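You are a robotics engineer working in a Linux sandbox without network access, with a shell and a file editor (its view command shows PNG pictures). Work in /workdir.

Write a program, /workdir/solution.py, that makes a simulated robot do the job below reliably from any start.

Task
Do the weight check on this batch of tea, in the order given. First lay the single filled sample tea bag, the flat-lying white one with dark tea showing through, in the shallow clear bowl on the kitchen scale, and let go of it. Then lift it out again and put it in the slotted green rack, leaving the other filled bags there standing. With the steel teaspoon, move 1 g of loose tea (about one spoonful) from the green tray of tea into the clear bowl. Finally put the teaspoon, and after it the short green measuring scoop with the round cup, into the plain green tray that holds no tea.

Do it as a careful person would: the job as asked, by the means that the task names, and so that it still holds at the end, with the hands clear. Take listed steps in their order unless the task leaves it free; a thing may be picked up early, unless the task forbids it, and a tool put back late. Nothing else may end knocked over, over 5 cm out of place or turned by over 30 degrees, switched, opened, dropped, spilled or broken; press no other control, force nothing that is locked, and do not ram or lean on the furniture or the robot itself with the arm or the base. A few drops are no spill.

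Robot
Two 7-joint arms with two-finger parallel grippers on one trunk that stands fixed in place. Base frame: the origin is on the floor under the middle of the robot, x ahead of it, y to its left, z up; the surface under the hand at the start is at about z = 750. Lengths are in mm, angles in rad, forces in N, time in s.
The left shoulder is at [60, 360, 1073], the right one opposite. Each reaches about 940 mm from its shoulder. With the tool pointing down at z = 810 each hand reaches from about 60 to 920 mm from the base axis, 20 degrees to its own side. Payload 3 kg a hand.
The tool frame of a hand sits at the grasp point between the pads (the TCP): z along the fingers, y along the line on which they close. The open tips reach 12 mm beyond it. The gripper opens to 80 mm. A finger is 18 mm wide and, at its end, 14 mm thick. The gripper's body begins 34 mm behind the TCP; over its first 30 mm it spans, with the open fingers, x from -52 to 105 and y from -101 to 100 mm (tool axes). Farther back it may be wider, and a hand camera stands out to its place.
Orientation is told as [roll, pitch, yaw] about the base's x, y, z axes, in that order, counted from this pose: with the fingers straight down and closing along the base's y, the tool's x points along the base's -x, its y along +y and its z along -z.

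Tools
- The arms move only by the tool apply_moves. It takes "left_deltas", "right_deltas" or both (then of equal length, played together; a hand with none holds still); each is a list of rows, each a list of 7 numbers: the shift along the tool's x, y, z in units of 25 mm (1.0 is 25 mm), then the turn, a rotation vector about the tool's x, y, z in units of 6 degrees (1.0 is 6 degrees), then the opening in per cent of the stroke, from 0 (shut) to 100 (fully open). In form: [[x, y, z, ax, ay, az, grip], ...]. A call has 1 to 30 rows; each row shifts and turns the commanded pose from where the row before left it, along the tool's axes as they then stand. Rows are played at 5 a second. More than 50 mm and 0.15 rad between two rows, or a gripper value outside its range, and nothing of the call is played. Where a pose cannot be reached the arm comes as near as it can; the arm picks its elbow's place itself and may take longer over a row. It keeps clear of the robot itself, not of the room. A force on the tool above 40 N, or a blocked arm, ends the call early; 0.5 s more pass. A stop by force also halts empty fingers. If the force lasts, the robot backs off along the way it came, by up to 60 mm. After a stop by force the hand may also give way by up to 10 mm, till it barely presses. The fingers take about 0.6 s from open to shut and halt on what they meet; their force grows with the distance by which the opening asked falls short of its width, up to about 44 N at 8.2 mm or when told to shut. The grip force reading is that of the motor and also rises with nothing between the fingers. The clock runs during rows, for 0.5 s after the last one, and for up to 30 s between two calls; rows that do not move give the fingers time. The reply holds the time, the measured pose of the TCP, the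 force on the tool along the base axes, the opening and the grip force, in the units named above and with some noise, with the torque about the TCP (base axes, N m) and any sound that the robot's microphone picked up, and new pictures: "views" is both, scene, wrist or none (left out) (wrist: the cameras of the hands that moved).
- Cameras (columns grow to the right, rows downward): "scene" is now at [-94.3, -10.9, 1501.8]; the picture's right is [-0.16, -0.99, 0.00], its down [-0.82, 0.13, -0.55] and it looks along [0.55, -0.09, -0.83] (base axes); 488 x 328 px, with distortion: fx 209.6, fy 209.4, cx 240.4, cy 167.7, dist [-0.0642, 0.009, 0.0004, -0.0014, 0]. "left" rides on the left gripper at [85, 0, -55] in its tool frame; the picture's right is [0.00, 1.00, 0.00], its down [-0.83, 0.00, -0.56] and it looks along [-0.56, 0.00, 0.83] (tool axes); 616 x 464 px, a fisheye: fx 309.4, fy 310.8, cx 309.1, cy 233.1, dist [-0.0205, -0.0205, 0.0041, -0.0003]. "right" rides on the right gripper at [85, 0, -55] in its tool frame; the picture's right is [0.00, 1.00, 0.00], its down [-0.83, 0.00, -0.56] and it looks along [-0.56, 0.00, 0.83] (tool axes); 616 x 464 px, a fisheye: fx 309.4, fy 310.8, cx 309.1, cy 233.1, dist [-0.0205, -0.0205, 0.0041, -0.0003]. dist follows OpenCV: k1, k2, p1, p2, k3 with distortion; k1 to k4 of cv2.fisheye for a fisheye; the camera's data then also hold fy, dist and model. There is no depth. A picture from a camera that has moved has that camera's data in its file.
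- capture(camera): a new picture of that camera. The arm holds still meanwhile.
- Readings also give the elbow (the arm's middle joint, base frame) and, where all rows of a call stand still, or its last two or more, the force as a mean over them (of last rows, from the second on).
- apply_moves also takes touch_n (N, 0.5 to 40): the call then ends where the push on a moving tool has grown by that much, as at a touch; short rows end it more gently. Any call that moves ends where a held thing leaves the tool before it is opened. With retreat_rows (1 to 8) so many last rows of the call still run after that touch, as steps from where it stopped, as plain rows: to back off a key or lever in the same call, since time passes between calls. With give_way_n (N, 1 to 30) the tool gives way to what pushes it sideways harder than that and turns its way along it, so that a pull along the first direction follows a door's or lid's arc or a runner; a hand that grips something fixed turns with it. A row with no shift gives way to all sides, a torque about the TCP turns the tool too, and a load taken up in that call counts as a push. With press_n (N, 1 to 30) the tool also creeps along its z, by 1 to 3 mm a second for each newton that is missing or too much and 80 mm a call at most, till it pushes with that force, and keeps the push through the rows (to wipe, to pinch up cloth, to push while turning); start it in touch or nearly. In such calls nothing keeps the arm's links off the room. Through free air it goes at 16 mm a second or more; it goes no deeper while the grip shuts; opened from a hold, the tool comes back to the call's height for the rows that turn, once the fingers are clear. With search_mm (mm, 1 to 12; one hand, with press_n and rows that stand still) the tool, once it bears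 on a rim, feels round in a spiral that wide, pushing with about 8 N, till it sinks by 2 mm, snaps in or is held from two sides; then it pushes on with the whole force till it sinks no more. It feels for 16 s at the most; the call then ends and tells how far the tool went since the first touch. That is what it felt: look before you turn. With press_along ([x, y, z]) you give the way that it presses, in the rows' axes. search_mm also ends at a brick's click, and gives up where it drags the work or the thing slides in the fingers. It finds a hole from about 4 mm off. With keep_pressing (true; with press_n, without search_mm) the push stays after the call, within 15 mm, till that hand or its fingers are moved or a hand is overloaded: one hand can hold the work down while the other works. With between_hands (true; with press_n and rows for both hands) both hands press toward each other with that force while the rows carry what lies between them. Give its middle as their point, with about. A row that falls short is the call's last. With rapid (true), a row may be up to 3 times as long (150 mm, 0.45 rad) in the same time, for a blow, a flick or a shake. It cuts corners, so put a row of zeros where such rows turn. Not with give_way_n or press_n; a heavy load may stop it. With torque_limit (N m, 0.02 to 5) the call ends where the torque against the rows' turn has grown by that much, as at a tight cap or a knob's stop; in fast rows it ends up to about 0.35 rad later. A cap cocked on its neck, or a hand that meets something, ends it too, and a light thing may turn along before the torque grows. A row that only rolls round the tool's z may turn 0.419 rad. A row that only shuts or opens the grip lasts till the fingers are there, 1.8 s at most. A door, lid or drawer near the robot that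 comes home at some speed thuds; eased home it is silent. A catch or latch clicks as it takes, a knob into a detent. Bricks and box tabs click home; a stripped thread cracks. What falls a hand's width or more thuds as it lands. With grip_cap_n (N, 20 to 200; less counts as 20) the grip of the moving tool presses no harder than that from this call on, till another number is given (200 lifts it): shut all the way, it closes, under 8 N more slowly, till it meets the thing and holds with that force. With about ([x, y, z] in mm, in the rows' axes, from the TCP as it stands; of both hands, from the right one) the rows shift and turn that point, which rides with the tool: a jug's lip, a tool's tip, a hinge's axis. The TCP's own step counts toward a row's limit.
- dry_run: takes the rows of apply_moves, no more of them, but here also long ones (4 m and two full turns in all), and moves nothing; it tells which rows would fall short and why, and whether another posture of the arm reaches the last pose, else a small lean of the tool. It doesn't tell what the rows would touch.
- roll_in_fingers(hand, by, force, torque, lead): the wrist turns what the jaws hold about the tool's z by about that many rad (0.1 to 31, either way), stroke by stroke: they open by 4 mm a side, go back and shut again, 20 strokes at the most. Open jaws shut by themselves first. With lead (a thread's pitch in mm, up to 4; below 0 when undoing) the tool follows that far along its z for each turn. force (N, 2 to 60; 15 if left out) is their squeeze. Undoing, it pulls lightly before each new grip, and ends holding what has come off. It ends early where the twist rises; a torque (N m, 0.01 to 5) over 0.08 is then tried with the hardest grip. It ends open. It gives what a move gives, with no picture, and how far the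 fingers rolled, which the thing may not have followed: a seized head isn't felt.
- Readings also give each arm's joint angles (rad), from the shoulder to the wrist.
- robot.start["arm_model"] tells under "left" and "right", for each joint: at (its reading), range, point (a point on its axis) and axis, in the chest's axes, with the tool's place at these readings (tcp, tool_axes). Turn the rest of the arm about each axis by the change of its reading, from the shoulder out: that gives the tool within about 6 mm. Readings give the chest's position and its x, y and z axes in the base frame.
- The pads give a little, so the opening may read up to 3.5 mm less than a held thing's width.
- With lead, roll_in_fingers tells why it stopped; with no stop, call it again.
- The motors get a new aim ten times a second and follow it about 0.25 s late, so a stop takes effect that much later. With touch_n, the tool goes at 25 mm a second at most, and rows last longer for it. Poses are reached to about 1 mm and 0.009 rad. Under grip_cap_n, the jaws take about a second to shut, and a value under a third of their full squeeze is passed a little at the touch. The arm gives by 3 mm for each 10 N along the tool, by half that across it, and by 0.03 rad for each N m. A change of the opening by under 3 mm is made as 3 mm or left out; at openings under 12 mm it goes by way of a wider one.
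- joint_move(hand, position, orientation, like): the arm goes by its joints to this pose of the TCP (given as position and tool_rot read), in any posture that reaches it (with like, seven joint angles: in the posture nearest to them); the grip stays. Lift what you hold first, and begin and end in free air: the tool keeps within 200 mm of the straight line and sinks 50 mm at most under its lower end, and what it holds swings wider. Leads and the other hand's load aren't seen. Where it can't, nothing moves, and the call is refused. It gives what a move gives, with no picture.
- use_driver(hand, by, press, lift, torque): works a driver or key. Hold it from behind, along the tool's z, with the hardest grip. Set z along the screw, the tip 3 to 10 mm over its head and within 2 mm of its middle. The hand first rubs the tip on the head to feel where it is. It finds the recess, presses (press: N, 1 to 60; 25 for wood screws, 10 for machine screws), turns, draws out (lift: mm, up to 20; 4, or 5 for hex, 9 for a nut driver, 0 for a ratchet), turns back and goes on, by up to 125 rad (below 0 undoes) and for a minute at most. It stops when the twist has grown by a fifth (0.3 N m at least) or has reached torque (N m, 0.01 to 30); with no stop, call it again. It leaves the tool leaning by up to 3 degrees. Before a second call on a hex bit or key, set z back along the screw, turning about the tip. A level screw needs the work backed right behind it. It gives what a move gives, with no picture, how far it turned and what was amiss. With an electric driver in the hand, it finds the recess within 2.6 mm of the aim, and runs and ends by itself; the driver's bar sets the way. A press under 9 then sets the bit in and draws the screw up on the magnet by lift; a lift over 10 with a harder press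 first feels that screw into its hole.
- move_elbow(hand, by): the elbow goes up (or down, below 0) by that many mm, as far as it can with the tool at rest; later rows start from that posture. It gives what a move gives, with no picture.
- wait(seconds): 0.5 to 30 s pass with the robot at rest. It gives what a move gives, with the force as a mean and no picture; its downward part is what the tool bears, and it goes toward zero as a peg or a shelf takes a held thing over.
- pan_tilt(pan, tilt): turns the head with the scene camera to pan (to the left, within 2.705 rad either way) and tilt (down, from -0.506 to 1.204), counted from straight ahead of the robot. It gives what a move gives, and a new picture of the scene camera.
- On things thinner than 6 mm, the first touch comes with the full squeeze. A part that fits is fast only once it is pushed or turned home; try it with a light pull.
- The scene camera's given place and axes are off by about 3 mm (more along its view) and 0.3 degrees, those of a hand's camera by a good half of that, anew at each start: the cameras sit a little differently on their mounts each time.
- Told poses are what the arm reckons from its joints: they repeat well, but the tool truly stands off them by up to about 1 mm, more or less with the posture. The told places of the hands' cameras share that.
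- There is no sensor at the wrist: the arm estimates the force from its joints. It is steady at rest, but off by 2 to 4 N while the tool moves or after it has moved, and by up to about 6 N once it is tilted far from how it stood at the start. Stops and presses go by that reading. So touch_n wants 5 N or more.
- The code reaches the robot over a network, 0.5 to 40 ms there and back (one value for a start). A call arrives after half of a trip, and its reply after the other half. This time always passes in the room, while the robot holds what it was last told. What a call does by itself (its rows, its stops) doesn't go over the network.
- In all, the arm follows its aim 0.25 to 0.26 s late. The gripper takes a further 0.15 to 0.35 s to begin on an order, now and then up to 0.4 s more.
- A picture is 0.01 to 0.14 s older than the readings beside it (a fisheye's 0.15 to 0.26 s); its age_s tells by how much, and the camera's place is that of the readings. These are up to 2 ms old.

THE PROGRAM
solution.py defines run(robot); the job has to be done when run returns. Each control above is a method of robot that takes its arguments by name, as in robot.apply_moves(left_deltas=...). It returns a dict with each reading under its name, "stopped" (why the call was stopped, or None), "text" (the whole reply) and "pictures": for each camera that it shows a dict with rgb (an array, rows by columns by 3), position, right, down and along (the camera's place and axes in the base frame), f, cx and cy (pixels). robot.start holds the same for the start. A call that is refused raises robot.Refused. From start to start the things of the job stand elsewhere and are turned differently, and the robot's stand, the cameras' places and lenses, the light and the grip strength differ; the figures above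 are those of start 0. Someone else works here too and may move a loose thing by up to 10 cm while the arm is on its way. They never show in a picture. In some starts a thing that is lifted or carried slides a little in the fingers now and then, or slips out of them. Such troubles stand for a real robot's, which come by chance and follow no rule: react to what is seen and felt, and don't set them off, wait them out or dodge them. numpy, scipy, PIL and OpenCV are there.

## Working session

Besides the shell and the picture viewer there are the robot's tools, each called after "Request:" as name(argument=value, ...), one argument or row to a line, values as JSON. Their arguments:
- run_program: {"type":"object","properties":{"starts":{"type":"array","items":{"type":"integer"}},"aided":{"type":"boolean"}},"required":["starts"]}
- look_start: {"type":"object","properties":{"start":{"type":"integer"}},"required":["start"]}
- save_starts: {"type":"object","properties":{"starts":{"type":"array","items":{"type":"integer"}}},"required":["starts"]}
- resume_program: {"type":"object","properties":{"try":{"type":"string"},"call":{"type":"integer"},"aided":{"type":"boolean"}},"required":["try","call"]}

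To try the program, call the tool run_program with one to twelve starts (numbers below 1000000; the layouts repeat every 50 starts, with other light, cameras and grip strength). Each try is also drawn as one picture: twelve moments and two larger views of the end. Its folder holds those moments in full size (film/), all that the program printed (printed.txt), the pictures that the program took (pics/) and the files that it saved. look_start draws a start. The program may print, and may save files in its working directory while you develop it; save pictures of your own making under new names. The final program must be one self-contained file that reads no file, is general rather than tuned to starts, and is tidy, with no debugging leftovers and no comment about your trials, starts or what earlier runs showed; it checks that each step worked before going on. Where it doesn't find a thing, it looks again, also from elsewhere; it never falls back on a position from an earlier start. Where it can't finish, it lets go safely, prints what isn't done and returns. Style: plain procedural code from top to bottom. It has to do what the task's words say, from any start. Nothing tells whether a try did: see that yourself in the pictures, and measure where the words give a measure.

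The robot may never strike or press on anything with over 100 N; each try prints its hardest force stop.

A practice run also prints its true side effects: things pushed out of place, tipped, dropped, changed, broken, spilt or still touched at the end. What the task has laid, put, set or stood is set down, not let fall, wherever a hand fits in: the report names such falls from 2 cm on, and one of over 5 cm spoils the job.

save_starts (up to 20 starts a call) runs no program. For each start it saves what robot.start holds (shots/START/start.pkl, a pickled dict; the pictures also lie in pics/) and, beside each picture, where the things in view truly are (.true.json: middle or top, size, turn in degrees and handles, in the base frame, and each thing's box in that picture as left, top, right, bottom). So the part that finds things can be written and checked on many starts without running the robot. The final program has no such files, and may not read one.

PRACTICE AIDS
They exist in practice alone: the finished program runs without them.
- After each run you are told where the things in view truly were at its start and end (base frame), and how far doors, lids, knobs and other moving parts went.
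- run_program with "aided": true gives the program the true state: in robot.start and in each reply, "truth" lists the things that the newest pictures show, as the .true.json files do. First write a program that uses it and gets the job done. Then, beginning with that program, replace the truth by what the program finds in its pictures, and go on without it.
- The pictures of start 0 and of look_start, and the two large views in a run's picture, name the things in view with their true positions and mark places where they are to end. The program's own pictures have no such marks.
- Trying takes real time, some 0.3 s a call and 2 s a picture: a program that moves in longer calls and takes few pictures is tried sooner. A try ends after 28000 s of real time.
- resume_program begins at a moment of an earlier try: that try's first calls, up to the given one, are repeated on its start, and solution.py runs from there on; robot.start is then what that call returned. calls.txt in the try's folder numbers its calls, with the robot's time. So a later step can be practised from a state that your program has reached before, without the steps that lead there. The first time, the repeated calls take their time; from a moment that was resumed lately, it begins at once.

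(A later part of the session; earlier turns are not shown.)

Request:
run_program(
  starts=[58,64,66,67,68,69],
  aided=true,
)

```text
start 58: the program ran to its end; ended at 1199 s after 899 calls; force stops 1, the hardest at 40 N; side effects: none; picture: runs/026_start58/film.png
truly, at the start (base frame, mm): sample tea bag middle [540.0, 67.0, 757.0], turned -90.0 degrees; weighing bowl middle [679.0, -314.0, 801.0], turned -90.0 degrees; slotted rack middle [751.0, 265.0, 781.0], turned -90.0 degrees; teaspoon middle [510.0, -243.0, 757.0], turned 92.0 degrees; tea tray middle [752.0, -130.0, 780.0], turned -89.0 degrees; bright green tray middle [741.0, 36.0, 780.0], turned -87.0 degrees; measuring scoop middle [485.0, -387.0, 763.0], turned -99.0 degrees; filled tea bag middle [653.0, 173.0, 825.0], turned -89.0 degrees; tare button middle [589.0, -301.0, 772.0], slid to -0.0 (shut 0.0, open 2.0); power button middle [595.0, -281.0, 772.0], slid to -0.0 (shut 0.0, open 2.0); filled tea bag middle [673.0, 173.0, 825.0], turned -90.0 degrees; filled tea bag middle [660.0, 249.0, 825.0], turned -89.0 degrees; filled tea bag middle [690.0, 173.0, 824.0], turned -89.0 degrees; filled tea bag middle [677.0, 248.0, 826.0], turned -91.0 degrees; filled tea bag middle [707.0, 172.0, 826.0], turned -90.0 degrees; filled tea bag middle [698.0, 249.0, 824.0], turned -89.0 degrees
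truly, at the end (base frame, mm): sample tea bag middle [587.0, 218.0, 781.0]; weighing bowl middle [679.0, -314.0, 801.0], turned -90.0 degrees; slotted rack middle [751.0, 265.0, 781.0], turned -90.0 degrees; teaspoon middle [532.0, -235.0, 757.0], turned 44.0 degrees; tea tray middle [752.0, -130.0, 780.0], turned -89.0 degrees; bright green tray middle [741.0, 36.0, 780.0], turned -87.0 degrees; measuring scoop middle [485.0, -387.0, 763.0], turned -99.0 degrees; tare button middle [589.0, -301.0, 772.0], slid to -0.0 (shut 0.0, open 2.0); power button middle [595.0, -281.0, 772.0], slid to -0.0 (shut 0.0, open 2.0); kitchen scale middle [656.0, -308.0, 766.0], turned -105.0 degrees; empty tea bag middle [626.0, -452.0, 756.0]; empty tea bag middle [627.0, -457.0, 758.0]; empty tea bag middle [637.0, -466.0, 757.0]; pink basket middle [697.0, -463.0, 786.0], turned -91.0 degrees; empty tea bag middle [716.0, -466.0, 797.0]; bag bundle middle [745.0, -464.0, 798.0], turned -91.0 degrees
truly, parts that move: tare button slides from 0 (shut) to 2 (open) mm: -0 at the start, -0 to -0 on the way, -0 at the end; power button slides from 0 (shut) to 2 (open) mm: -0 at the start, -0 to -0 on the way, -0 at the end
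put_bag_in_rack: stopped in row 5 (right hand): the held thing left the tool; the commanded pose is now the measured one
dose_tea: there is no room to take the spoon
dose_tea: there is no room to take the spoon
dose_tea: there is no room to take the spoon
dose_tea: there is no room to take the spoon
dose_tea: there is no room to take the spoon
dose_tea: there is no room to take the spoon
dose_tea: there is no room to take the spoon
dose_tea: there is no room to take the spoon
dose_tea: there is no room to take the spoon
dose_tea: the spoon is not in the fingers
dose_tea: there is no room to take the spoon
dose_tea: there is no room to take the spoon
not done: spoon 1 g of tea into the bowl; put the teaspoon in the plain tray; put the scoop in the plain tray

start 64: the program ran to its end; ended at 1192 s after 958 calls; force stops 0; side effects: none; picture: runs/026_start64/film.png
truly, at the start (base frame, mm): sample tea bag middle [490.0, 117.0, 757.0], turned -90.0 degrees; weighing bowl middle [629.0, -264.0, 801.0], turned -90.0 degrees; slotted rack middle [701.0, 315.0, 781.0], turned -90.0 degrees; teaspoon middle [450.0, -13.0, 757.0], turned 143.0 degrees; tea tray middle [702.0, -80.0, 780.0], turned -89.0 degrees; bright green tray middle [691.0, 86.0, 780.0], turned -87.0 degrees; measuring scoop middle [446.0, -210.0, 763.0], turned 175.0 degrees; filled tea bag middle [603.0, 223.0, 825.0], turned -89.0 degrees; filled tea bag middle [623.0, 223.0, 825.0], turned -90.0 degrees; filled tea bag middle [640.0, 223.0, 824.0], turned -89.0 degrees; filled tea bag middle [657.0, 222.0, 826.0], turned -90.0 degrees; filled tea bag middle [678.0, 223.0, 825.0], turned -91.0 degrees; filled tea bag middle [695.0, 223.0, 825.0], turned -90.0 degrees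; filled tea bag middle [610.0, 299.0, 825.0], turned -89.0 degrees; filled tea bag middle [627.0, 299.0, 826.0], turned -91.0 degrees; filled tea bag middle [717.0, 223.0, 824.0], turned -91.0 degrees
truly, at the end (base frame, mm): sample tea bag middle [544.0, 265.0, 781.0]; weighing bowl middle [629.0, -264.0, 801.0], turned -90.0 degrees; slotted rack middle [701.0, 315.0, 781.0], turned -90.0 degrees; teaspoon middle [451.0, -14.0, 757.0], turned 143.0 degrees; tea tray middle [702.0, -80.0, 780.0], turned -89.0 degrees; bright green tray middle [691.0, 86.0, 780.0], turned -87.0 degrees; measuring scoop middle [446.0, -210.0, 763.0], turned 175.0 degrees; tare button middle [539.0, -251.0, 772.0], slid to -0.0 (shut 0.0, open 2.0); power button middle [545.0, -231.0, 772.0], slid to -0.0 (shut 0.0, open 2.0); kitchen scale middle [606.0, -258.0, 766.0], turned -105.0 degrees; empty tea bag middle [576.0, -402.0, 756.0]; empty tea bag middle [577.0, -407.0, 758.0]; empty tea bag middle [587.0, -416.0, 757.0]; empty tea bag middle [666.0, -416.0, 797.0]; pink basket middle [647.0, -413.0, 786.0], turned -91.0 degrees; bag bundle middle [695.0, -414.0, 798.0], turned -91.0 degrees
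truly, parts that move: tare button slides from 0 (shut) to 2 (open) mm: -0 at the start, -0 to -0 on the way, -0 at the end; power button slides from 0 (shut) to 2 (open) mm: -0 at the start, -0 to -0 on the way, -0 at the end
dose_tea: there is no free place for the spoon
dose_tea: the plain tray cannot be made out
dose_tea: the plain tray cannot be made out
dose_tea: the plain tray cannot be made out
dose_tea: the plain tray cannot be made out
dose_tea: the plain tray cannot be made out
dose_tea: the plain tray cannot be made out
dose_tea: the plain tray cannot be made out
dose_tea: the plain tray cannot be made out
dose_tea: the plain tray cannot be made out
dose_tea: the plain tray cannot be made out
dose_tea: the plain tray cannot be made out
not done: spoon 1 g of tea into the bowl; put the teaspoon in the plain tray; put the scoop in the plain tray

start 66: the program ran to its end; ended at 846 s after 582 calls; force stops 0; side effects: none; picture: runs/026_start66/film.png
truly, at the start (base frame, mm): sample tea bag middle [490.0, 67.0, 757.0], turned -90.0 degrees; weighing bowl middle [629.0, -314.0, 801.0], turned -90.0 degrees; slotted rack middle [701.0, 265.0, 781.0], turned -90.0 degrees; teaspoon middle [444.0, -133.0, 757.0], turned -173.0 degrees; tea tray middle [702.0, -130.0, 780.0], turned -89.0 degrees; bright green tray middle [691.0, 36.0, 780.0], turned -87.0 degrees; measuring scoop middle [450.0, -332.0, 763.0], turned -90.0 degrees; power button middle [545.0, -281.0, 772.0], slid to -0.0 (shut 0.0, open 2.0); tare button middle [539.0, -301.0, 772.0], slid to -0.0 (shut 0.0, open 2.0); kitchen scale middle [606.0, -308.0, 766.0], turned -105.0 degrees; empty tea bag middle [666.0, -466.0, 797.0]; empty tea bag middle [576.0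, -452.0, 756.0]; empty tea bag middle [577.0, -457.0, 758.0]; pink basket middle [647.0, -463.0, 786.0], turned -91.0 degrees; empty tea bag middle [567.0, -458.0, 754.0]; empty tea bag middle [576.0, -463.0, 755.0]
truly, at the end (base frame, mm): sample tea bag middle [542.0, 219.0, 782.0]; weighing bowl middle [630.0, -314.0, 801.0], turned -90.0 degrees; slotted rack middle [701.0, 265.0, 781.0], turned -90.0 degrees; teaspoon middle [714.0, 15.0, 761.0], turned 5.0 degrees; tea tray middle [702.0, -130.0, 780.0], turned -89.0 degrees; bright green tray middle [691.0, 36.0, 780.0], turned -87.0 degrees; measuring scoop middle [629.0, 34.0, 767.0], turned 3.0 degrees; tare button middle [539.0, -301.0, 772.0], slid to -0.0 (shut 0.0, open 2.0); power button middle [545.0, -281.0, 772.0], slid to -0.0 (shut 0.0, open 2.0); kitchen scale middle [606.0, -308.0, 766.0], turned -105.0 degrees; empty tea bag middle [577.0, -457.0, 758.0]; empty tea bag middle [587.0, -466.0, 757.0]; empty tea bag middle [666.0, -466.0, 797.0]; pink basket middle [647.0, -463.0, 786.0], turned -91.0 degrees; bag bundle middle [695.0, -464.0, 798.0], turned -91.0 degrees; filled tea bag middle [617.0, 324.0, 826.0], turned -89.0 degrees
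truly, parts that move: power button slides from 0 (shut) to 2 (open) mm: -0 at the start, -0 to -0 on the way, -0 at the end; tare button slides from 0 (shut) to 2 (open) mm: -0 at the start, -0 to -0 on the way, -0 at the end
tea in the bowl: about 1.02 g
stow_spoon: the plain tray cannot be made out
stow_spoon: the plain tray cannot be made out
done

start 67: the program ran to its end; ended at 559 s after 374 calls; force stops 0; side effects: none; picture: runs/026_start67/film.png
truly, at the start (base frame, mm): sample tea bag middle [540.0, 117.0, 757.0], turned -90.0 degrees; weighing bowl middle [679.0, -264.0, 801.0], turned -90.0 degrees; slotted rack middle [751.0, 315.0, 781.0], turned -90.0 degrees; teaspoon middle [505.0, -158.0, 757.0], turned 86.0 degrees; tea tray middle [752.0, -80.0, 780.0], turned -88.0 degrees; bright green tray middle [741.0, 86.0, 780.0], turned -87.0 degrees; measuring scoop middle [478.0, -450.0, 763.0], turned -51.0 degrees; tare button middle [589.0, -251.0, 772.0], slid to -0.0 (shut 0.0, open 2.0); power button middle [595.0, -231.0, 772.0], slid to -0.0 (shut 0.0, open 2.0); filled tea bag middle [653.0, 223.0, 825.0], turned -89.0 degrees; filled tea bag middle [673.0, 224.0, 825.0], turned -90.0 degrees; filled tea bag middle [690.0, 223.0, 824.0], turned -89.0 degrees; filled tea bag middle [707.0, 222.0, 826.0], turned -90.0 degrees; empty tea bag middle [627.0, -406.0, 758.0]; empty tea bag middle [626.0, -402.0, 756.0]; filled tea bag middle [728.0, 223.0, 825.0], turned -91.0 degrees
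truly, at the end (base frame, mm): sample tea bag middle [594.0, 258.0, 781.0]; weighing bowl middle [679.0, -264.0, 801.0], turned -90.0 degrees; slotted rack middle [751.0, 315.0, 781.0], turned -90.0 degrees; teaspoon middle [760.0, 61.0, 761.0], turned 2.0 degrees; tea tray middle [752.0, -80.0, 780.0], turned -89.0 degrees; bright green tray middle [741.0, 86.0, 780.0], turned -87.0 degrees; measuring scoop middle [677.0, 91.0, 767.0], turned 21.0 degrees; tare button middle [589.0, -251.0, 772.0], slid to -0.0 (shut 0.0, open 2.0); power button middle [595.0, -231.0, 772.0], slid to -0.0 (shut 0.0, open 2.0); kitchen scale middle [656.0, -258.0, 766.0], turned -105.0 degrees; empty tea bag middle [626.0, -402.0, 756.0]; empty tea bag middle [627.0, -406.0, 758.0]; empty tea bag middle [637.0, -416.0, 757.0]; pink basket middle [697.0, -412.0, 786.0], turned -91.0 degrees; empty tea bag middle [716.0, -415.0, 797.0]; bag bundle middle [745.0, -414.0, 798.0], turned -91.0 degrees
truly, parts that move: tare button slides from 0 (shut) to 2 (open) mm: -0 at the start, -0 to -0 on the way, -0 at the end; power button slides from 0 (shut) to 2 (open) mm: -0 at the start, -0 to -0 on the way, -0 at the end
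dose_tea: there is no room to take the spoon
tea in the bowl: about 0.91 g
stow_spoon: the plain tray cannot be made out
done

start 68: the program ran to its end; ended at 1485 s after 1083 calls; force stops 0; side effects: teaspoon was dropped, not set down; teaspoon was let fall 23 cm into its place; picture: runs/026_start68/film.png
truly, at the start (base frame, mm): sample tea bag middle [490.0, 17.0, 757.0], turned -90.0 degrees; weighing bowl middle [629.0, -364.0, 801.0], turned -90.0 degrees; slotted rack middle [701.0, 215.0, 781.0], turned -90.0 degrees; teaspoon middle [443.0, -277.0, 757.0], turned -104.0 degrees; tea tray middle [702.0, -180.0, 780.0], turned -89.0 degrees; bright green tray middle [691.0, -14.0, 780.0], turned -87.0 degrees; measuring scoop middle [439.0, -522.0, 763.0], turned -66.0 degrees; filled tea bag middle [603.0, 123.0, 825.0], turned -89.0 degrees; filled tea bag middle [623.0, 123.0, 825.0], turned -90.0 degrees; filled tea bag middle [640.0, 123.0, 824.0], turned -89.0 degrees; filled tea bag middle [657.0, 122.0, 826.0], turned -90.0 degrees; filled tea bag middle [678.0, 123.0, 825.0], turned -91.0 degrees; filled tea bag middle [695.0, 123.0, 825.0], turned -90.0 degrees; tare button middle [539.0, -351.0, 772.0], slid to -0.0 (shut 0.0, open 2.0); empty tea bag middle [666.0, -516.0, 797.0]; filled tea bag middle [610.0, 199.0, 825.0], turned -89.0 degrees
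truly, at the end (base frame, mm): sample tea bag middle [539.0, 170.0, 781.0]; weighing bowl middle [629.0, -365.0, 801.0], turned -90.0 degrees; slotted rack middle [701.0, 215.0, 781.0], turned -90.0 degrees; teaspoon middle [778.0, 3.0, 791.0], turned 175.0 degrees; tea tray middle [702.0, -180.0, 780.0], turned -89.0 degrees; bright green tray middle [691.0, -14.0, 780.0], turned -87.0 degrees; measuring scoop middle [439.0, -522.0, 763.0], turned -66.0 degrees; power button middle [545.0, -331.0, 772.0], slid to -0.0 (shut 0.0, open 2.0); tare button middle [539.0, -351.0, 772.0], slid to -0.0 (shut 0.0, open 2.0); kitchen scale middle [606.0, -358.0, 766.0], turned -105.0 degrees; empty tea bag middle [576.0, -502.0, 756.0]; empty tea bag middle [577.0, -507.0, 758.0]; empty tea bag middle [587.0, -516.0, 757.0]; empty tea bag middle [666.0, -516.0, 797.0]; pink basket middle [647.0, -513.0, 786.0], turned -91.0 degrees; bag bundle middle [695.0, -514.0, 798.0], turned -91.0 degrees
truly, parts that move: tare button slides from 0 (shut) to 2 (open) mm: -0 at the start, -0 to -0 on the way, -0 at the end; power button slides from 0 (shut) to 2 (open) mm: -0 at the start, -0 to -0 on the way, -0 at the end
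dose_tea: stopped in row 6 (right hand): the held thing left the tool; the commanded pose is now the measured one
dose_tea: the spoon does not sit well in the fingers
tea in the bowl: about 0.97 g
stow_spoon: the plain tray cannot be made out
stow_spoon: stopped in row 10 (right hand): the held thing left the tool; the commanded pose is now the measured one
stow_spoon: the spoon cannot be found
stow_spoon: the spoon cannot be found
stow_spoon: the spoon cannot be found
stow_spoon: the spoon cannot be found
stow_spoon: the spoon cannot be found
stow_spoon: the spoon cannot be found
stow_spoon: the spoon cannot be found
stow_spoon: the spoon cannot be found
stow_spoon: the spoon cannot be found
stow_spoon: the spoon cannot be found
not done: put the teaspoon in the plain tray; put the scoop in the plain tray

start 69: the program ran to its end; ended at 664 s after 439 calls; force stops 0; side effects: none; picture: runs/026_start69/film.png
truly, at the start (base frame, mm): sample tea bag middle [590.0, 17.0, 757.0], turned -90.0 degrees; weighing bowl middle [729.0, -364.0, 801.0], turned -90.0 degrees; slotted rack middle [801.0, 215.0, 781.0], turned -90.0 degrees; teaspoon middle [543.0, -162.0, 757.0], turned 4.0 degrees; tea tray middle [802.0, -180.0, 780.0], turned -89.0 degrees; bright green tray middle [791.0, -14.0, 780.0], turned -87.0 degrees; measuring scoop middle [524.0, -323.0, 763.0], turned 109.0 degrees; filled tea bag middle [703.0, 123.0, 825.0], turned -89.0 degrees; kitchen scale middle [706.0, -358.0, 766.0], turned -105.0 degrees; filled tea bag middle [723.0, 123.0, 825.0], turned -90.0 degrees; filled tea bag middle [710.0, 199.0, 825.0], turned -89.0 degrees; filled tea bag middle [740.0, 123.0, 824.0], turned -89.0 degrees; filled tea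 bag middle [727.0, 198.0, 826.0], turned -91.0 degrees; filled tea bag middle [757.0, 122.0, 826.0], turned -90.0 degrees; empty tea bag middle [677.0, -507.0, 758.0]; filled tea bag middle [748.0, 199.0, 824.0], turned -89.0 degrees
truly, at the end (base frame, mm): sample tea bag middle [645.0, 166.0, 781.0]; weighing bowl middle [729.0, -364.0, 801.0], turned -90.0 degrees; slotted rack middle [801.0, 215.0, 781.0], turned -90.0 degrees; teaspoon middle [754.0, -43.0, 761.0], turned 1.0 degrees; tea tray middle [802.0, -180.0, 780.0], turned -89.0 degrees; bright green tray middle [791.0, -14.0, 780.0], turned -87.0 degrees; measuring scoop middle [720.0, -4.0, 767.0], turned 75.0 degrees; tare button middle [639.0, -351.0, 772.0], slid to -0.0 (shut 0.0, open 2.0); kitchen scale middle [706.0, -358.0, 766.0], turned -105.0 degrees; empty tea bag middle [677.0, -507.0, 758.0]; empty tea bag middle [687.0, -516.0, 757.0]; pink basket middle [747.0, -513.0, 786.0], turned -91.0 degrees; empty tea bag middle [766.0, -516.0, 797.0]
truly, parts that move: tare button slides from 0 (shut) to 2 (open) mm: -0 at the start, -0 to -0 on the way, -0 at the end; power button slides from 0 (shut) to 2 (open) mm: -0 at the start, -0 to -0 on the way, -0 at the end
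tea in the bowl: about 0.92 g
stow_spoon: the plain tray cannot be found
stow_spoon: the plain tray cannot be found
done
```

```bash
cd /workdir; L() { sed -E 's/ elbow \[.*//; s/ +/ /g; s/\[ /[/g; s/stopped in row/row/; s/\(right hand\): //' runs/026_start$1/log.txt; }; echo == 58; L 58 | grep -E "FAKE|!!|choose_grip spoon|pick_up|move |spot pic (bowl|spoon)" | cut -c1-175 | awk 'NR<=26 || /move |pick_up spoon .. ->|not in/'; echo == 64; L 64 | grep -A16 "FAKE spoon" | cut -c1-175
```

```text
== 58
 62.2 spot pic bowl [678.7 -314.7 750. 0. ] 130 -> ([678. -314.7 750. 0. ] 0.32) p8 err [-1. -0.7 0. ] tilt 0
 66.0 FAKE bag [-26.7 -95.8 0. 26.2]
 89.6 pick_up bag .. -> None hand [508.8 59.6 826.6 28.8 -9.9 -0.2] open 2.0 f 23
 89.6 FAKE bowl [-93.7 -26. 0. -4. ]
 98.0 spot pic bowl [584.3 -340.6 750. -4. ] 130 -> ([651.1 -312.6 750. 0. ] -0.25) p15 err [-27.9 1.4 0. ] tilt 0
 116.6 spot pic bowl [678.8 -316. 750. 0. ] 130 -> ([678. -315.3 750. 0. ] 0.23) p21 err [-1. -1.3 0. ] tilt 0
 137.1 spot pic bowl [678. -315.3 750. 0. ] 130 -> ([677.9 -315. 750. 0. ] 0.32) p24 err [-1.1 -1. 0. ] tilt 0
 158.1 move [array([672. , -308.2, 863.8, 204.9, -14.9, -0.1])] -> row 5 the held thing left the tool; the comma hand [671. -309.4 847.8 205. -14.7 -0.1] F [-0.7, 0.6, 1.4] op
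 158.1 pick_up bag .. !! Mishap('row 5 the held thing left the tool; the commanded pose is now the measured one')
 174.6 spot pic bowl [677.9 -315. 750. 0. ] 130 -> ([678.2 -315.2 750. 0. ] 0.32) p28 err [-0.8 -0.2 0. ] tilt 0
 194.2 pick_up bag .. -> None hand [676.9 -306.4 861.8 203.3 -10.5 0.2] open 2.0 f 23
 194.2 FAKE rack [-64.6 -13.1 0. 0.1]
 228.9 spot pic bowl [678.2 -315.2 750. 0. ] 130 -> ([677.9 -314.2 750. 0. ] 0.33) p36 err [-1.1 -0.2 0. ] tilt 0
 235.0 spot pic spoon [508.8 -241.8 750. 93.6] 130 -> ([510.6 -243.9 750. 92.7] 0.31) p38 err [0.6 -0.9 0.7] tilt 0
 235.0 choose_grip spoon .. -> None 
 235.0 FAKE spoon [-7.4 68.7 0. -3.1]
 235.0 choose_grip spoon .. -> grip([11. 0. 18.] spin 0 lean 0 roll -15) 
 239.6 spot pic spoon [503.2 -175.2 750. 89.6] 120 -> ([510.7 -242.9 750. 91.6] 0.05) p39 err [0.7 0.1 -0.4] tilt 0
 244.1 spot pic spoon [510.7 -242.9 750. 91.6] 130 -> ([510.7 -243.6 750. 92.7] 0.30) p40 err [0.7 -0.6 0.7] tilt 0
 244.1 choose_grip spoon .. -> grip([11. 0. 18.] spin 0 lean 0 roll -15) 
 248.6 spot pic spoon [510.7 -243.6 750. 92.7] 120 -> ([510.9 -243.4 750. 92.3] 0.10) p41 err [0.9 -0.4 0.3] tilt 0
 253.3 move [array([510.3, -232.5, 764. , 92.5, 0. , -15. ])] -> row 6 the force on the tool changed by as muc hand [510.8 -232.2 768.2 92.5 -0.4 -14.6] F [-0.3, -1.0, 2.3] op
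 258.2 pick_up spoon .. -> None hand [510.4 -232.4 829.5 92.5 -0.4 -14.6] open 1.7 f 36
 263.9 move [array([530.5, -238.2, 768. , 28.5, 0. , -15. ])] -> row 6 the force on the tool changed by as muc hand [531.2 -237.8 769.3 28.2 0.2 -14.9] F [-1.7, -1.0, 1.1] ope
 269.2 spot pic spoon [521.4 -243. 750. 28.2] 130 -> ([523.6 -243.2 750. 41.3] 0.32) p42 err [1.6 -1.2 -1.7] tilt 18
 269.2 choose_grip spoon .. -> grip([-15. 0. 16.] spin 180 lean 20 roll 0) 
 283.9 move [array([512. , -253.1, 762. , 221.5, 20. , 0. ])] -> row 6 the force on the tool changed by as muc hand [512.1 -253.2 764.5 221.5 20. 0. ] F [-0.3, -0.2, 2.2] open
 288.7 pick_up spoon .. -> None hand [511.6 -253.7 825.4 221.4 19.9 0. ] open 5.6 f 36
 318.1 move [array([527.6, -234.9, 765.5, 47.6, 0. , -20. ])] -> row 6 the force on the tool changed by as muc hand [527.3 -234.8 769.8 47.2 -0.2 -20. ] F [-1.6, -1.4, 1.5] op
 322.8 pick_up spoon .. -> None hand [527.1 -235.4 830.5 47.3 -0.2 -20. ] open 1.6 f 36
 327.0 move [array([534.5, -237.3, 769.5, 31.6, 0. , -20. ])] -> row 6 the force on the tool changed by as muc hand [535. -237.1 771.3 31.4 0. -20.2] F [-0.3, -0.7, 2.4] open 
 346.7 move [array([516.1, -253.8, 762. , 221.7, 20. , 0. ])] -> row 6 the force on the tool passed its limit hand [516. -254.2 764.7 221.8 20.1 0.2] F [0.3, -0.6, 1.3] open 2
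 351.4 pick_up spoon .. -> None hand [515.9 -254.3 825.4 221.9 20.1 0.2] open 5.7 f 36
 365.1 move [array([516. , -253.8, 766.6, 221.9, 20.1, 0.2])] -> row 6 the force on the tool changed by as muc hand [516.1 -253.2 771.5 222. 20.2 0.3] F [0.5, -1.0, 2.2] open 
 384.9 move [array([526. , -227.7, 765.5, 62. , 0. , -20. ])] -> row 6 the force on the tool changed by as muc hand [525.9 -227.3 769.8 62.1 0. -20. ] F [-0.8, -1.4, 0.7] open
 389.9 pick_up spoon .. -> None hand [526.2 -227.3 830.9 62.2 0. -20. ] open 1.6 f 36
 394.5 move [array([540.4, -231.9, 769.5, 30. , 0. , -20. ])] -> row 6 the force on the tool changed by as muc hand [540.8 -231.8 770.4 29.7 0.2 -19.8] F [-1.1, -0.4, 1.7] ope
 423.9 move [array([541.7, -231.8, 765.5, 40.9, 0. , -20. ])] -> row 6 the force on the tool changed by as muc hand [541.7 -231.8 770. 40.6 0.3 -20.1] F [-1.4, -0.1, 0.7] open
 428.9 pick_up spoon .. -> None hand [540.8 -231.5 830.7 40.6 0.3 -20.1] open 1.6 f 35
 432.7 move [array([537.6, -233. , 769.5, 32.9, 0. , -20. ])] -> row 6 the force on the tool changed by as muc hand [537.1 -233.1 772.4 33.2 -0.4 -19.9] F [-0.5, -0.8, 1.9] op
 460.5 move [array([538.3, -232.5, 765.5, 44.4, 0. , -20. ])] -> row 6 the force on the tool changed by as muc hand [537.8 -232. 769.8 44.6 -0.2 -19.8] F [-0.4, -0.5, 1.7] ope
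 465.2 pick_up spoon .. -> None hand [537.7 -232.6 830.9 44.6 -0.3 -19.8] open 1.7 f 36
 469.4 move [array([535.1, -234.9, 769.5, 28.4, 0. , -20. ])] -> row 6 the force on the tool changed by as muc hand [535.3 -235. 771. 28.3 0. -19.8] F [0.4, 0.3, 1.6] open 1.7
 489.9 move [array([516.4, -251.4, 762. , 220.2, 20. , 0. ])] -> row 6 the force on the tool changed by as muc hand [515.9 -251.4 764.5 220.2 19.9 0. ] F [0.2, 0.4, 2.0] open 
 494.8 pick_up spoon .. -> None hand [516.8 -251.6 825.6 220.2 19.9 0.1] open 5.7 f 36
 508.6 move [array([516.4, -251.4, 766.1, 220.2, 19.9, 0.1])] -> row 6 the force on the tool changed by as muc hand [516.2 -251.2 770.6 220. 20.2 0.1] F [-0.9, -0.5, 1.4] open
 528.3 move [array([525.4, -226.6, 765.5, 64.7, 0. , -20. ])] -> row 7 the force on the tool changed by as muc hand [525.7 -226.5 770. 64.8 -0.2 -19.7] F [-0.8, -0.8, 2.5] ope
 533.0 pick_up spoon .. -> None hand [524.9 -227.1 830.8 64.8 -0.2 -19.7] open 1.6 f 36
 565.8 move [array([536.7, -229.9, 764. , 46.2, 0. , -15. ])] -> row 6 the force on the tool changed by as muc hand [536.6 -230.3 768.2 46. 0.2 -15.1] F [-2.0, -0.2, 1.5] open
 570.5 pick_up spoon .. -> None hand [536.6 -230.1 829.2 46. 0.3 -15.1] open 1.6 f 36
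 574.5 move [array([538.6, -232.3, 768. , 30.2, 0. , -15. ])] -> row 6 the force on the tool changed by as muc hand [539.1 -232.2 770.6 29.9 0. -15.3] F [-0.6, -0.8, 1.4] open
 602.6 move [array([539.6, -231.4, 765.5, 42.3, 0. , -20. ])] -> row 6 the force on the tool changed by as muc hand [539.3 -230.6 769.8 42.3 0. -20. ] F [-0.4, -1.3, 1.5] open
 607.4 pick_up spoon .. -> None hand [539.3 -231. 830.6 42.3 0. -20. ] open 1.6 f 36
 611.3 move [array([535.6, -232.6, 769.5, 34.3, 0. , -20. ])] -> row 6 the force on the tool changed by as muc hand [535.9 -232.7 771.3 34.4 -0.1 -20. ] F [-1.5, -0.8, 1.5] op
 639.9 move [array([535.5, -230.8, 764. , 44.3, 0. , -15. ])] -> row 7 the force on the tool changed by as muc hand [535. -231.2 767.9 44.4 0. -14.9] F [-2.3, -0.9, 2.1] open 
 644.6 pick_up spoon .. -> None hand [534.3 -231.1 828.7 44. 0. -15. ] open 1.7 f 36
 669.0 move [array([517.3, -248.1, 762. , 218.7, 20. , 0. ])] -> row 7 the force on the tool changed by as muc hand [517.7 -247.7 764.3 218.9 19.9 -0.1] F [0.1, 0.8, 2.0] open
 673.7 pick_up spoon .. -> None hand [517.7 -248.3 825.5 218.9 19.9 -0.1] open 5.6 f 36
 686.9 move [array([517.4, -248.1, 766.7, 218.9, 19.9, -0.1])] -> row 6 the force on the tool changed by as muc hand [517. -247.8 770.8 219.2 19.8 0. ] F [-0.4, -0.4, 0.7] ope
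 706.2 move [array([525.9, -223.9, 765.5, 63.1, 0. , -20. ])] -> row 6 the force on the tool changed by as muc hand [525.3 -224. 769.9 63.3 -0.1 -20.1] F [0.0, 0.0, 0.6] open 
 710.9 pick_up spoon .. -> None hand [525.1 -224.7 831. 63.2 -0.1 -20.1] open 1.6 f 36
 715.5 move [array([540.4, -228.1, 769.5, 31.1, 0. , -20. ])] -> row 6 the force on the tool changed by as muc hand [540.5 -227.6 772.5 31.1 0.1 -19.9] F [-1.3, 0.8, 2.1] open
 743.6 move [array([542.4, -228.3, 765.5, 42.7, 0. , -20. ])] -> row 6 the force on the tool changed by as muc hand [542.2 -228.3 769.8 42.8 0.5 -20. ] F [-1.6, -0.7, 1.8] ope
 748.3 pick_up spoon .. -> None hand [541.9 -228.8 831.1 42.8 0.5 -20. ] open 1.6 f 36
 752.7 move [array([534.2, -230.8, 769.5, 26.7, 0. , -20. ])] -> row 6 the force on the tool changed by as muc hand [534. -230. 770.5 26.6 0.1 -20. ] F [0.4, 0.4, 2.2] open 1.
 772.9 move [array([516.6, -247.7, 762. , 221.9, 20. , 0. ])] -> row 7 the force on the tool changed by as muc hand [517.3 -248.8 764.6 221.9 19.8 -0.1] F [0.5, -1.0, -0.2] op
 777.8 pick_up spoon .. -> None hand [517.3 -249.1 825.6 221.9 19.8 -0.1] open 5.7 f 36
 785.6 move [array([517.5, -250.2, 766.4, 221.9, 20.2, -0.1])] -> row 6 the force on the tool changed by as muc hand [517.2 -250.7 770.9 222. 20.3 -0.1] F [-0.8, -0.2, 2.1] op
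 805.6 move [array([527.3, -225.2, 765.5, 61.9, 0. , -20. ])] -> row 6 the force on the tool changed by as muc hand [527.2 -224.6 770.1 61.6 -0.1 -20.2] F [-0.9, -0.4, 1.2] op
 810.3 pick_up spoon .. -> None hand [527.1 -225.6 830.7 61.6 -0.1 -20.2] open 1.6 f 36
 814.8 move [array([541.6, -229.4, 769.5, 29.9, 0. , -20. ])] -> row 6 the force on the tool changed by as muc hand [541.7 -230.2 770.7 30. -0.1 -20.1] F [-1.6, -0.3, 1.0] ope
 843.9 move [array([543.1, -231. , 765.5, 41.2, 0. , -20. ])] -> row 7 the force on the tool changed by as muc hand [542.6 -231.6 769.7 41.2 0. -20. ] F [-0.9, -0.4, 1.6] open
 848.6 pick_up spoon .. -> None hand [543.1 -231.5 830.4 41.2 0. -20. ] open 1.6 f 36
 882.2 move [array([535.4, -232.5, 764. , 46.2, 0. , -15. ])] -> row 6 the force on the tool changed by as muc hand [535.1 -231.8 768.2 46.3 0.2 -15.1] F [-1.8, -0.3, 2.9] ope
 886.9 pick_up spoon .. -> None hand [535.1 -232.4 829.5 46.3 0.1 -15.2] open 1.8 f 36
 891.2 move [array([537.3, -234.9, 768. , 30.2, 0. , -15. ])] -> row 6 the force on the tool changed by as muc hand [537.3 -235.3 768.7 30.1 -0.1 -14.7] F [-1.7, -0.1, 1.6] op
 921.0 move [array([537.7, -234.1, 765.5, 44.1, 0. , -20. ])] -> row 6 the force on the tool changed by as muc hand [537.5 -234.6 769.9 44.2 -0.2 -20.2] F [-0.9, -0.2, 0.5] op
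 926.0 pick_up spoon .. -> None hand [536.9 -234.8 830.9 44.2 -0.3 -20.3] open 1.6 f 36
 930.2 move [array([534.5, -236.6, 769.5, 28.1, 0. , -20. ])] -> row 6 the force on the tool changed by as muc hand [535.3 -237.2 771.6 28. -0.1 -19.8] F [0.0, -0.9, 0.3] open
 950.4 move [array([514.8, -252.4, 762. , 219.8, 20. , 0. ])] -> row 7 the force on the tool changed by as muc hand [514.7 -251.8 764.4 219.8 19.7 0. ] F [-0.8, -1.3, 1.2] ope
 955.1 pick_up spoon .. -> None hand [515. -251.5 825.1 219.8 19.7 0. ] open 5.6 f 36
 969.0 move [array([514.8, -252.4, 766.8, 219.8, 19.7, 0. ])] -> row 6 the force on the tool changed by as muc hand [515.2 -252.6 771.7 220.1 19.8 0.1] F [0.9, 0.1, 1.4] open 
 988.6 move [array([525.6, -228.6, 765.5, 59.1, 0. , -20. ])] -> row 6 the force on the tool changed by as muc hand [526. -228.7 769.8 58.9 -0.3 -19.9] F [-0.3, -1.3, 1.6] ope
 993.3 pick_up spoon .. -> None hand [525.6 -228.8 830.9 58.9 -0.3 -19.9] open 1.6 f 36
1017.8 move [array([517.4, -250.8, 762. , 221.3, 20. , 0. ])] -> row 7 the force on the tool changed by as muc hand [516.8 -251.4 764.6 221.3 20.1 -0.3] F [-0.9, -0.5, 0.6] op
1022.5 pick_up spoon .. -> None hand [517.2 -251.8 825.8 220.8 20. -0.3] open 5.7 f 36
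1028.3 set_down [517.2 -253. 766.5 220.8 20.6 -0.3] !! Mishap('the spoon is not in the fingers')
1056.1 move [array([517.2, -253. , 766.5, 220.8, 20.6, -0.3])] -> row 6 the force on the tool changed by as muc hand [517.7 -253.5 771.8 221. 20.6 -0.3] F [-0.6, -0.3, 1.0] op
1078.2 move [array([527.3, -228.1, 765.5, 60.3, 0. , -20. ])] -> row 6 the force on the tool changed by as muc hand [527.2 -227.6 770. 60.1 0. -20.1] F [-0.6, 0.2, 1.0] open 2
1082.9 pick_up spoon .. -> None hand [526.8 -227.8 830.8 60.1 0. -20.1] open 1.6 f 36
1107.5 move [array([517.7, -248.4, 762. , 220.8, 20. , 0. ])] -> row 6 the force on the tool changed by as muc hand [517.7 -248.3 764.7 220.9 20. 0.2] F [-0.6, -0.6, 1.7] open
1112.2 pick_up spoon .. -> None hand [517.8 -247.9 826.3 221. 20. 0.3] open 5.6 f 36
1125.9 move [array([517.6, -248.4, 766.7, 220.9, 20. , 0.3])] -> row 6 the force on the tool changed by as muc hand [517.5 -247.6 771.3 221. 19.9 0.4] F [-0.2, 0.6, 1.0] open 
1145.4 move [array([527.3, -223.3, 765.5, 61.6, 0. , -20. ])] -> row 6 the force on the tool changed by as muc hand [527.1 -222.6 769.9 61.6 -0.1 -19.9] F [0.3, -0.5, 1.3] ope
1150.1 pick_up spoon .. -> None hand [527.1 -223.5 830.3 61.6 -0.1 -19.9] open 1.6 f 36
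1154.7 move [array([541.6, -227.5, 769.5, 29.6, 0. , -20. ])] -> row 6 the force on the tool changed by as muc hand [541.7 -227.3 770.7 29.2 -0.3 -20. ] F [-0.8, 0.4, 1.6] ope
1182.4 move [array([543. , -228.3, 765.5, 40.2, 0. , -20. ])] -> row 7 the force on the tool changed by as muc hand [543.3 -228.9 769.8 39.9 -0.3 -20. ] F [-0.9, -0.7, 2.1] op
1187.1 pick_up spoon .. -> None hand [542.6 -228.2 831.1 40. 0. -20. ] open 1.6 f 36
== 64
 174.1 FAKE spoon [-49.7 -82.4 0. 38.2]
 174.1 choose_grip spoon .. -> grip([11. 0. 14.] spin 180 lean 0 roll 0) 
 176.9 spot pic spoon [400. -95.9 750. 180.7] 120 -> ([444.1 -19.2 750. 131.3] -0.27) p29 err [-5.9 -6.2 -11.7] tilt 0
 179.7 spot pic spoon [400. -95.9 750. 180.7] 130 -> ([450. -13.5 750. 141.8] 0.19) p30 err [0. -0.5 -1.2] tilt 0
 182.0 spot pic spoon [450. -13.5 750. 141.8] 130 -> ([449.9 -13.4 750. 142.4] 0.22) p31 err [-0.1 -0.4 -0.6] tilt 0
 182.0 choose_grip spoon .. -> grip([11. 0. 14.] spin 180 lean 0 roll 0) 
 185.0 spot pic spoon [449.9 -13.4 750. 142.4] 120 -> ([450.1 -14.8 750. 142.9] 0.14) p32 err [0.1 -1.8 -0.1] tilt 0
 185.0 approach spoon .. -> grip([11. 0. 14.] spin 180 lean 0 roll 0) hand [442.5 -6.1 818.8 -37.7 -0.1 0.5] open 28.6 f 0
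 193.6 pick_up spoon .. -> None hand [441.7 -7.1 820.2 -37.3 0. -0.2] open 4.4 f 36
 193.6 shift_spoon pic !! Mishap('there is no free place for the spoon')
 199.9 recover -> None hand [441.4 -7.5 860. -37.3 0. -0.2] open 4.4 f 36
 203.0 spot pic plain tray [690.1 85.8 750. 2.8] 130 -> ([692.3 86.2 750. 2.9] -0.16) p33 err [1.3 0.2 -0.1] tilt 0
 217.9 survey ['plain tray'] -> None {'tea tray': [699.0, -80.0, 750.0, 1.0], 'plain tray': [691.0, 87.0, 750.0, 5.0], 'rack': [535.0, 313.0, 750.0, -0.0], 'basket': [645.0, -
 224.0 spot pic plain tray [690.9 86.9 750. 4.6] 130 -> ([692. 85.8 750. 3. ] -0.16) p39 err [1. -0.2 -0. ] tilt 0
 238.9 survey ['plain tray'] -> None {'tea tray': [699.0, -80.0, 750.0, 1.0], 'plain tray': [691.0, 87.0, 750.0, 4.0], 'rack': [535.0, 313.0, 750.0, -0.0], 'basket': [645.0, -
 245.4 spot pic plain tray [691.1 86.6 750. 4.1] 130 -> ([690.7 86.2 750. 2.6] -0.16) p45 err [-0.3 0.2 -0.4] tilt 0
 260.6 survey ['plain tray'] -> None {'tea tray': [699.0, -80.0, 750.0, 1.0], 'plain tray': [691.0, 87.0, 750.0, 4.0], 'rack': [535.0, 313.0, 750.0, -0.0], 'basket': [645.0, -
```

```bash
cd /workdir; L() { sed -E 's/ elbow \[.*//; s/ +/ /g; s/\[ /[/g; s/stopped in row/row/; s/\(right hand\): //' runs/026_start$1/log.txt; }; echo == 68; L 68 | grep -E "FAKE|!!|measure|shift_spoon|move |dig" | grep -v "cannot be found" | cut -c1-165 | head -50; echo == 69;  L 69 | grep -A14 "FAKE plain" | cut -c1-175
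```

```text
== 68
 64.8 FAKE bag [-30.6 -81.8 0. 27.5]
 88.6 FAKE bowl [97.4 -8.5 0. 3.9]
 150.5 FAKE rack [-74.2 -6.1 0. -3.8]
 191.9 FAKE spoon [3.1 56.2 0. -33.5]
 207.4 move [array([440.6, -288.7, 760. , 75.9, 0. , 0. ])] -> row 7 the force on the tool changed by as muc hand [440.6 -289.3 762.6 75.8 0. 0.2] F [-0.1, -0.1, 0.5
 214.0 move [array([440.1, -288.9, 823.8, 75.8, -0.1, -0.2]), array([484.1, -249.6, 811.9, 171.9, 0. , 0. ]), array([484.1, -249.6, 778. , 171.9, 0. , 0. ])] -> row 
 214.0 set_down [484.1 -249.6 764. 171.9 0. 0. ] !! Mishap('row 6 the held thing left the tool; the commanded pose is now the measured one')
 214.0 shift_spoon pic !! Mishap('row 6 the held thing left the tool; the commanded pose is now the measured one')
 241.3 move [array([437.5, -211.4, 762. , 96.8, 20. , 0. ])] -> row 6 the force on the tool changed by as muc hand [437. -211.8 764.9 97. 19.8 0. ] F [-0.9, 0.1, -0.
 266.3 move [array([436.1, -211.9, 762. , 125.9, 20. , 0. ])] -> row 7 the force on the tool changed by as muc hand [436.2 -212.3 764.7 125.7 19.7 -0.1] F [-0.8, -0.
 290.8 move [array([437.8, -211.3, 762. , 96.8, 20. , 0. ])] -> row 7 the force on the tool changed by as muc hand [437. -212. 764.6 96.7 20.2 0. ] F [-0.6, 0.8, -0.
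 299.3 measure_spoon -> [-1.8 1.6 19.1] p42 truetilt 18 mytilt 1.8 open 5.6
 321.3 move [array([439.8, -211.7, 763. , 99.7, 20. , -6. ])] -> row 7 the force on the tool changed by as muc hand [440.8 -211.8 767.4 99.6 20.1 -6. ] F [-1.4, 0.8,
 329.7 measure_spoon -> [-0.8 3.4 -20.2] p45 truetilt 19 mytilt 3.3 open 5.0
 351.8 move [array([439.8, -212.6, 762. , 96. , 20. , 0. ])] -> row 6 the force on the tool changed by as muc hand [440. -212.5 764.7 95.7 20. -0.1] F [-0.2, -2.1, -
 388.7 move [array([438.7, -213. , 762. , 125. , 20. , 0. ])] -> row 7 the force on the tool changed by as muc hand [438.9 -213.2 764.6 124.8 19.8 0.1] F [0.3, 1.1, 
 396.4 measure_spoon -> [-1. 1. -15.] p53 truetilt 14 mytilt 1.1 open 5.6
 419.1 move [array([438.3, -213.9, 763. , 121.5, 20. , 6. ])] -> row 7 the force on the tool changed by as muc hand [439.1 -214. 767.3 121.5 19.7 6. ] F [-1.3, 0.6, 
 426.8 measure_spoon -> [-1.2 3.5 24.8] p56 truetilt 24 mytilt 3.3 open 5.0
 449.8 move [array([436. , -217.8, 762. , 145.7, 20. , 0. ])] -> row 7 the force on the tool changed by as muc hand [435.8 -218.1 764.8 145.7 20. -0.2] F [0.2, -0.3,
 457.0 measure_spoon -> [-0.6 0.8 -2. ] p59 truetilt 0 mytilt 1.0 open 5.9
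 469.7 dig 0 81 -> None 
 516.1 measure_spoon -> [-3. 7.8 3.5] p64 truetilt 6 mytilt 6.8 open 5.3
 525.7 dig -30 71 -> None 
 714.1 measure_spoon -> [-24.4 35.1 -12. ] p79 truetilt 19 mytilt 27.0 open 4.2
 718.7 move [array([458.8, -226.4, 766.8, 145.7, 35. , -0.2])] -> row 6 the force on the tool changed by as muc hand [458.4 -226.3 772.5 145.5 35. -0.3] F [-1.5, 0.5
 739.1 move [array([439.6, -213.5, 763. , 145.5, 20. , 6. ])] -> row 6 the force on the tool changed by as muc hand [440.4 -213.7 767.3 145.4 20.4 6. ] F [1.1, -0.5,
 747.1 measure_spoon -> [-1.6 3.9 11.7] p82 truetilt 9 mytilt 3.8 open 5.1
 756.5 dig 30 71 -> None 
 874.7 measure_spoon -> [-2.6 9.9 1. ] p92 truetilt 3 mytilt 5.6 open 5.4
 874.7 FAKE plain tray [55.7 14.2 0. 2.6]
1051.1 move [array([690., -30., 1030., 0., 8., 0.])] -> row 10 the held thing left the tool; the comm hand [688.9 -29.9 1029.8 0.3 8.1 0.1] F [-0.1, -2.2, -0.2] open
1051.1 survey ['plain tray'] !! Mishap('row 10 the held thing left the tool; the commanded pose is now the measured one')
== 69
 470.0 FAKE plain tray [-59.5 -2.9 0. -1.6]
 470.0 choose_drop plain tray .. (180) .. (0) -> [750.1 -43.1 784.2 181.3 9.8 0. ] 
 477.8 seems_moved pic plain tray -> True p57
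 484.8 spot pic plain tray [732.1 -17.1 750. 1.3] 130 -> ([791.8 -14.3 750. 2.9] -0.25) p58 err [0.8 -0.3 -0.1] tilt 0
 519.3 survey ['plain tray'] !! Mishap('the plain tray cannot be found')
 524.6 recover -> None hand [479.9 -449.4 960. 0.1 14.8 0.2] open 5.2 f 42
 524.6 choose_drop plain tray .. (180) .. (0) -> [750.1 -43.1 784.2 181.3 9.8 0. ] 
 536.3 seems_moved pic plain tray -> True p70
 543.4 spot pic plain tray [732.1 -17.1 750. 1.3] 130 -> ([791.9 -14.6 750. 3.1] -0.23) p71 err [0.9 -0.6 0.1] tilt 0
 577.8 survey ['plain tray'] !! Mishap('the plain tray cannot be found')
 583.3 recover -> None hand [479.7 -449.8 959.8 0. 14.9 0.1] open 5.2 f 42
 583.3 choose_drop plain tray .. (180) .. (0) -> [750.1 -43.1 784.2 181.3 9.8 0. ] 
 601.6 set_down [750.1 -43.1 784.2 181.3 9.8 0. ] -> None hand [749.4 -43. 827.8 181.2 9.8 -0.1] open 18.2 f 0
 608.0 spot pic spoon [762.5 -43.7 753. 1.2] 130 -> ([755.7 -43.6 753. 1. ] 0.24) p84 err [1.7 -0.6 0. ] tilt 0
 608.0 persist stow_spoon -> True 
```

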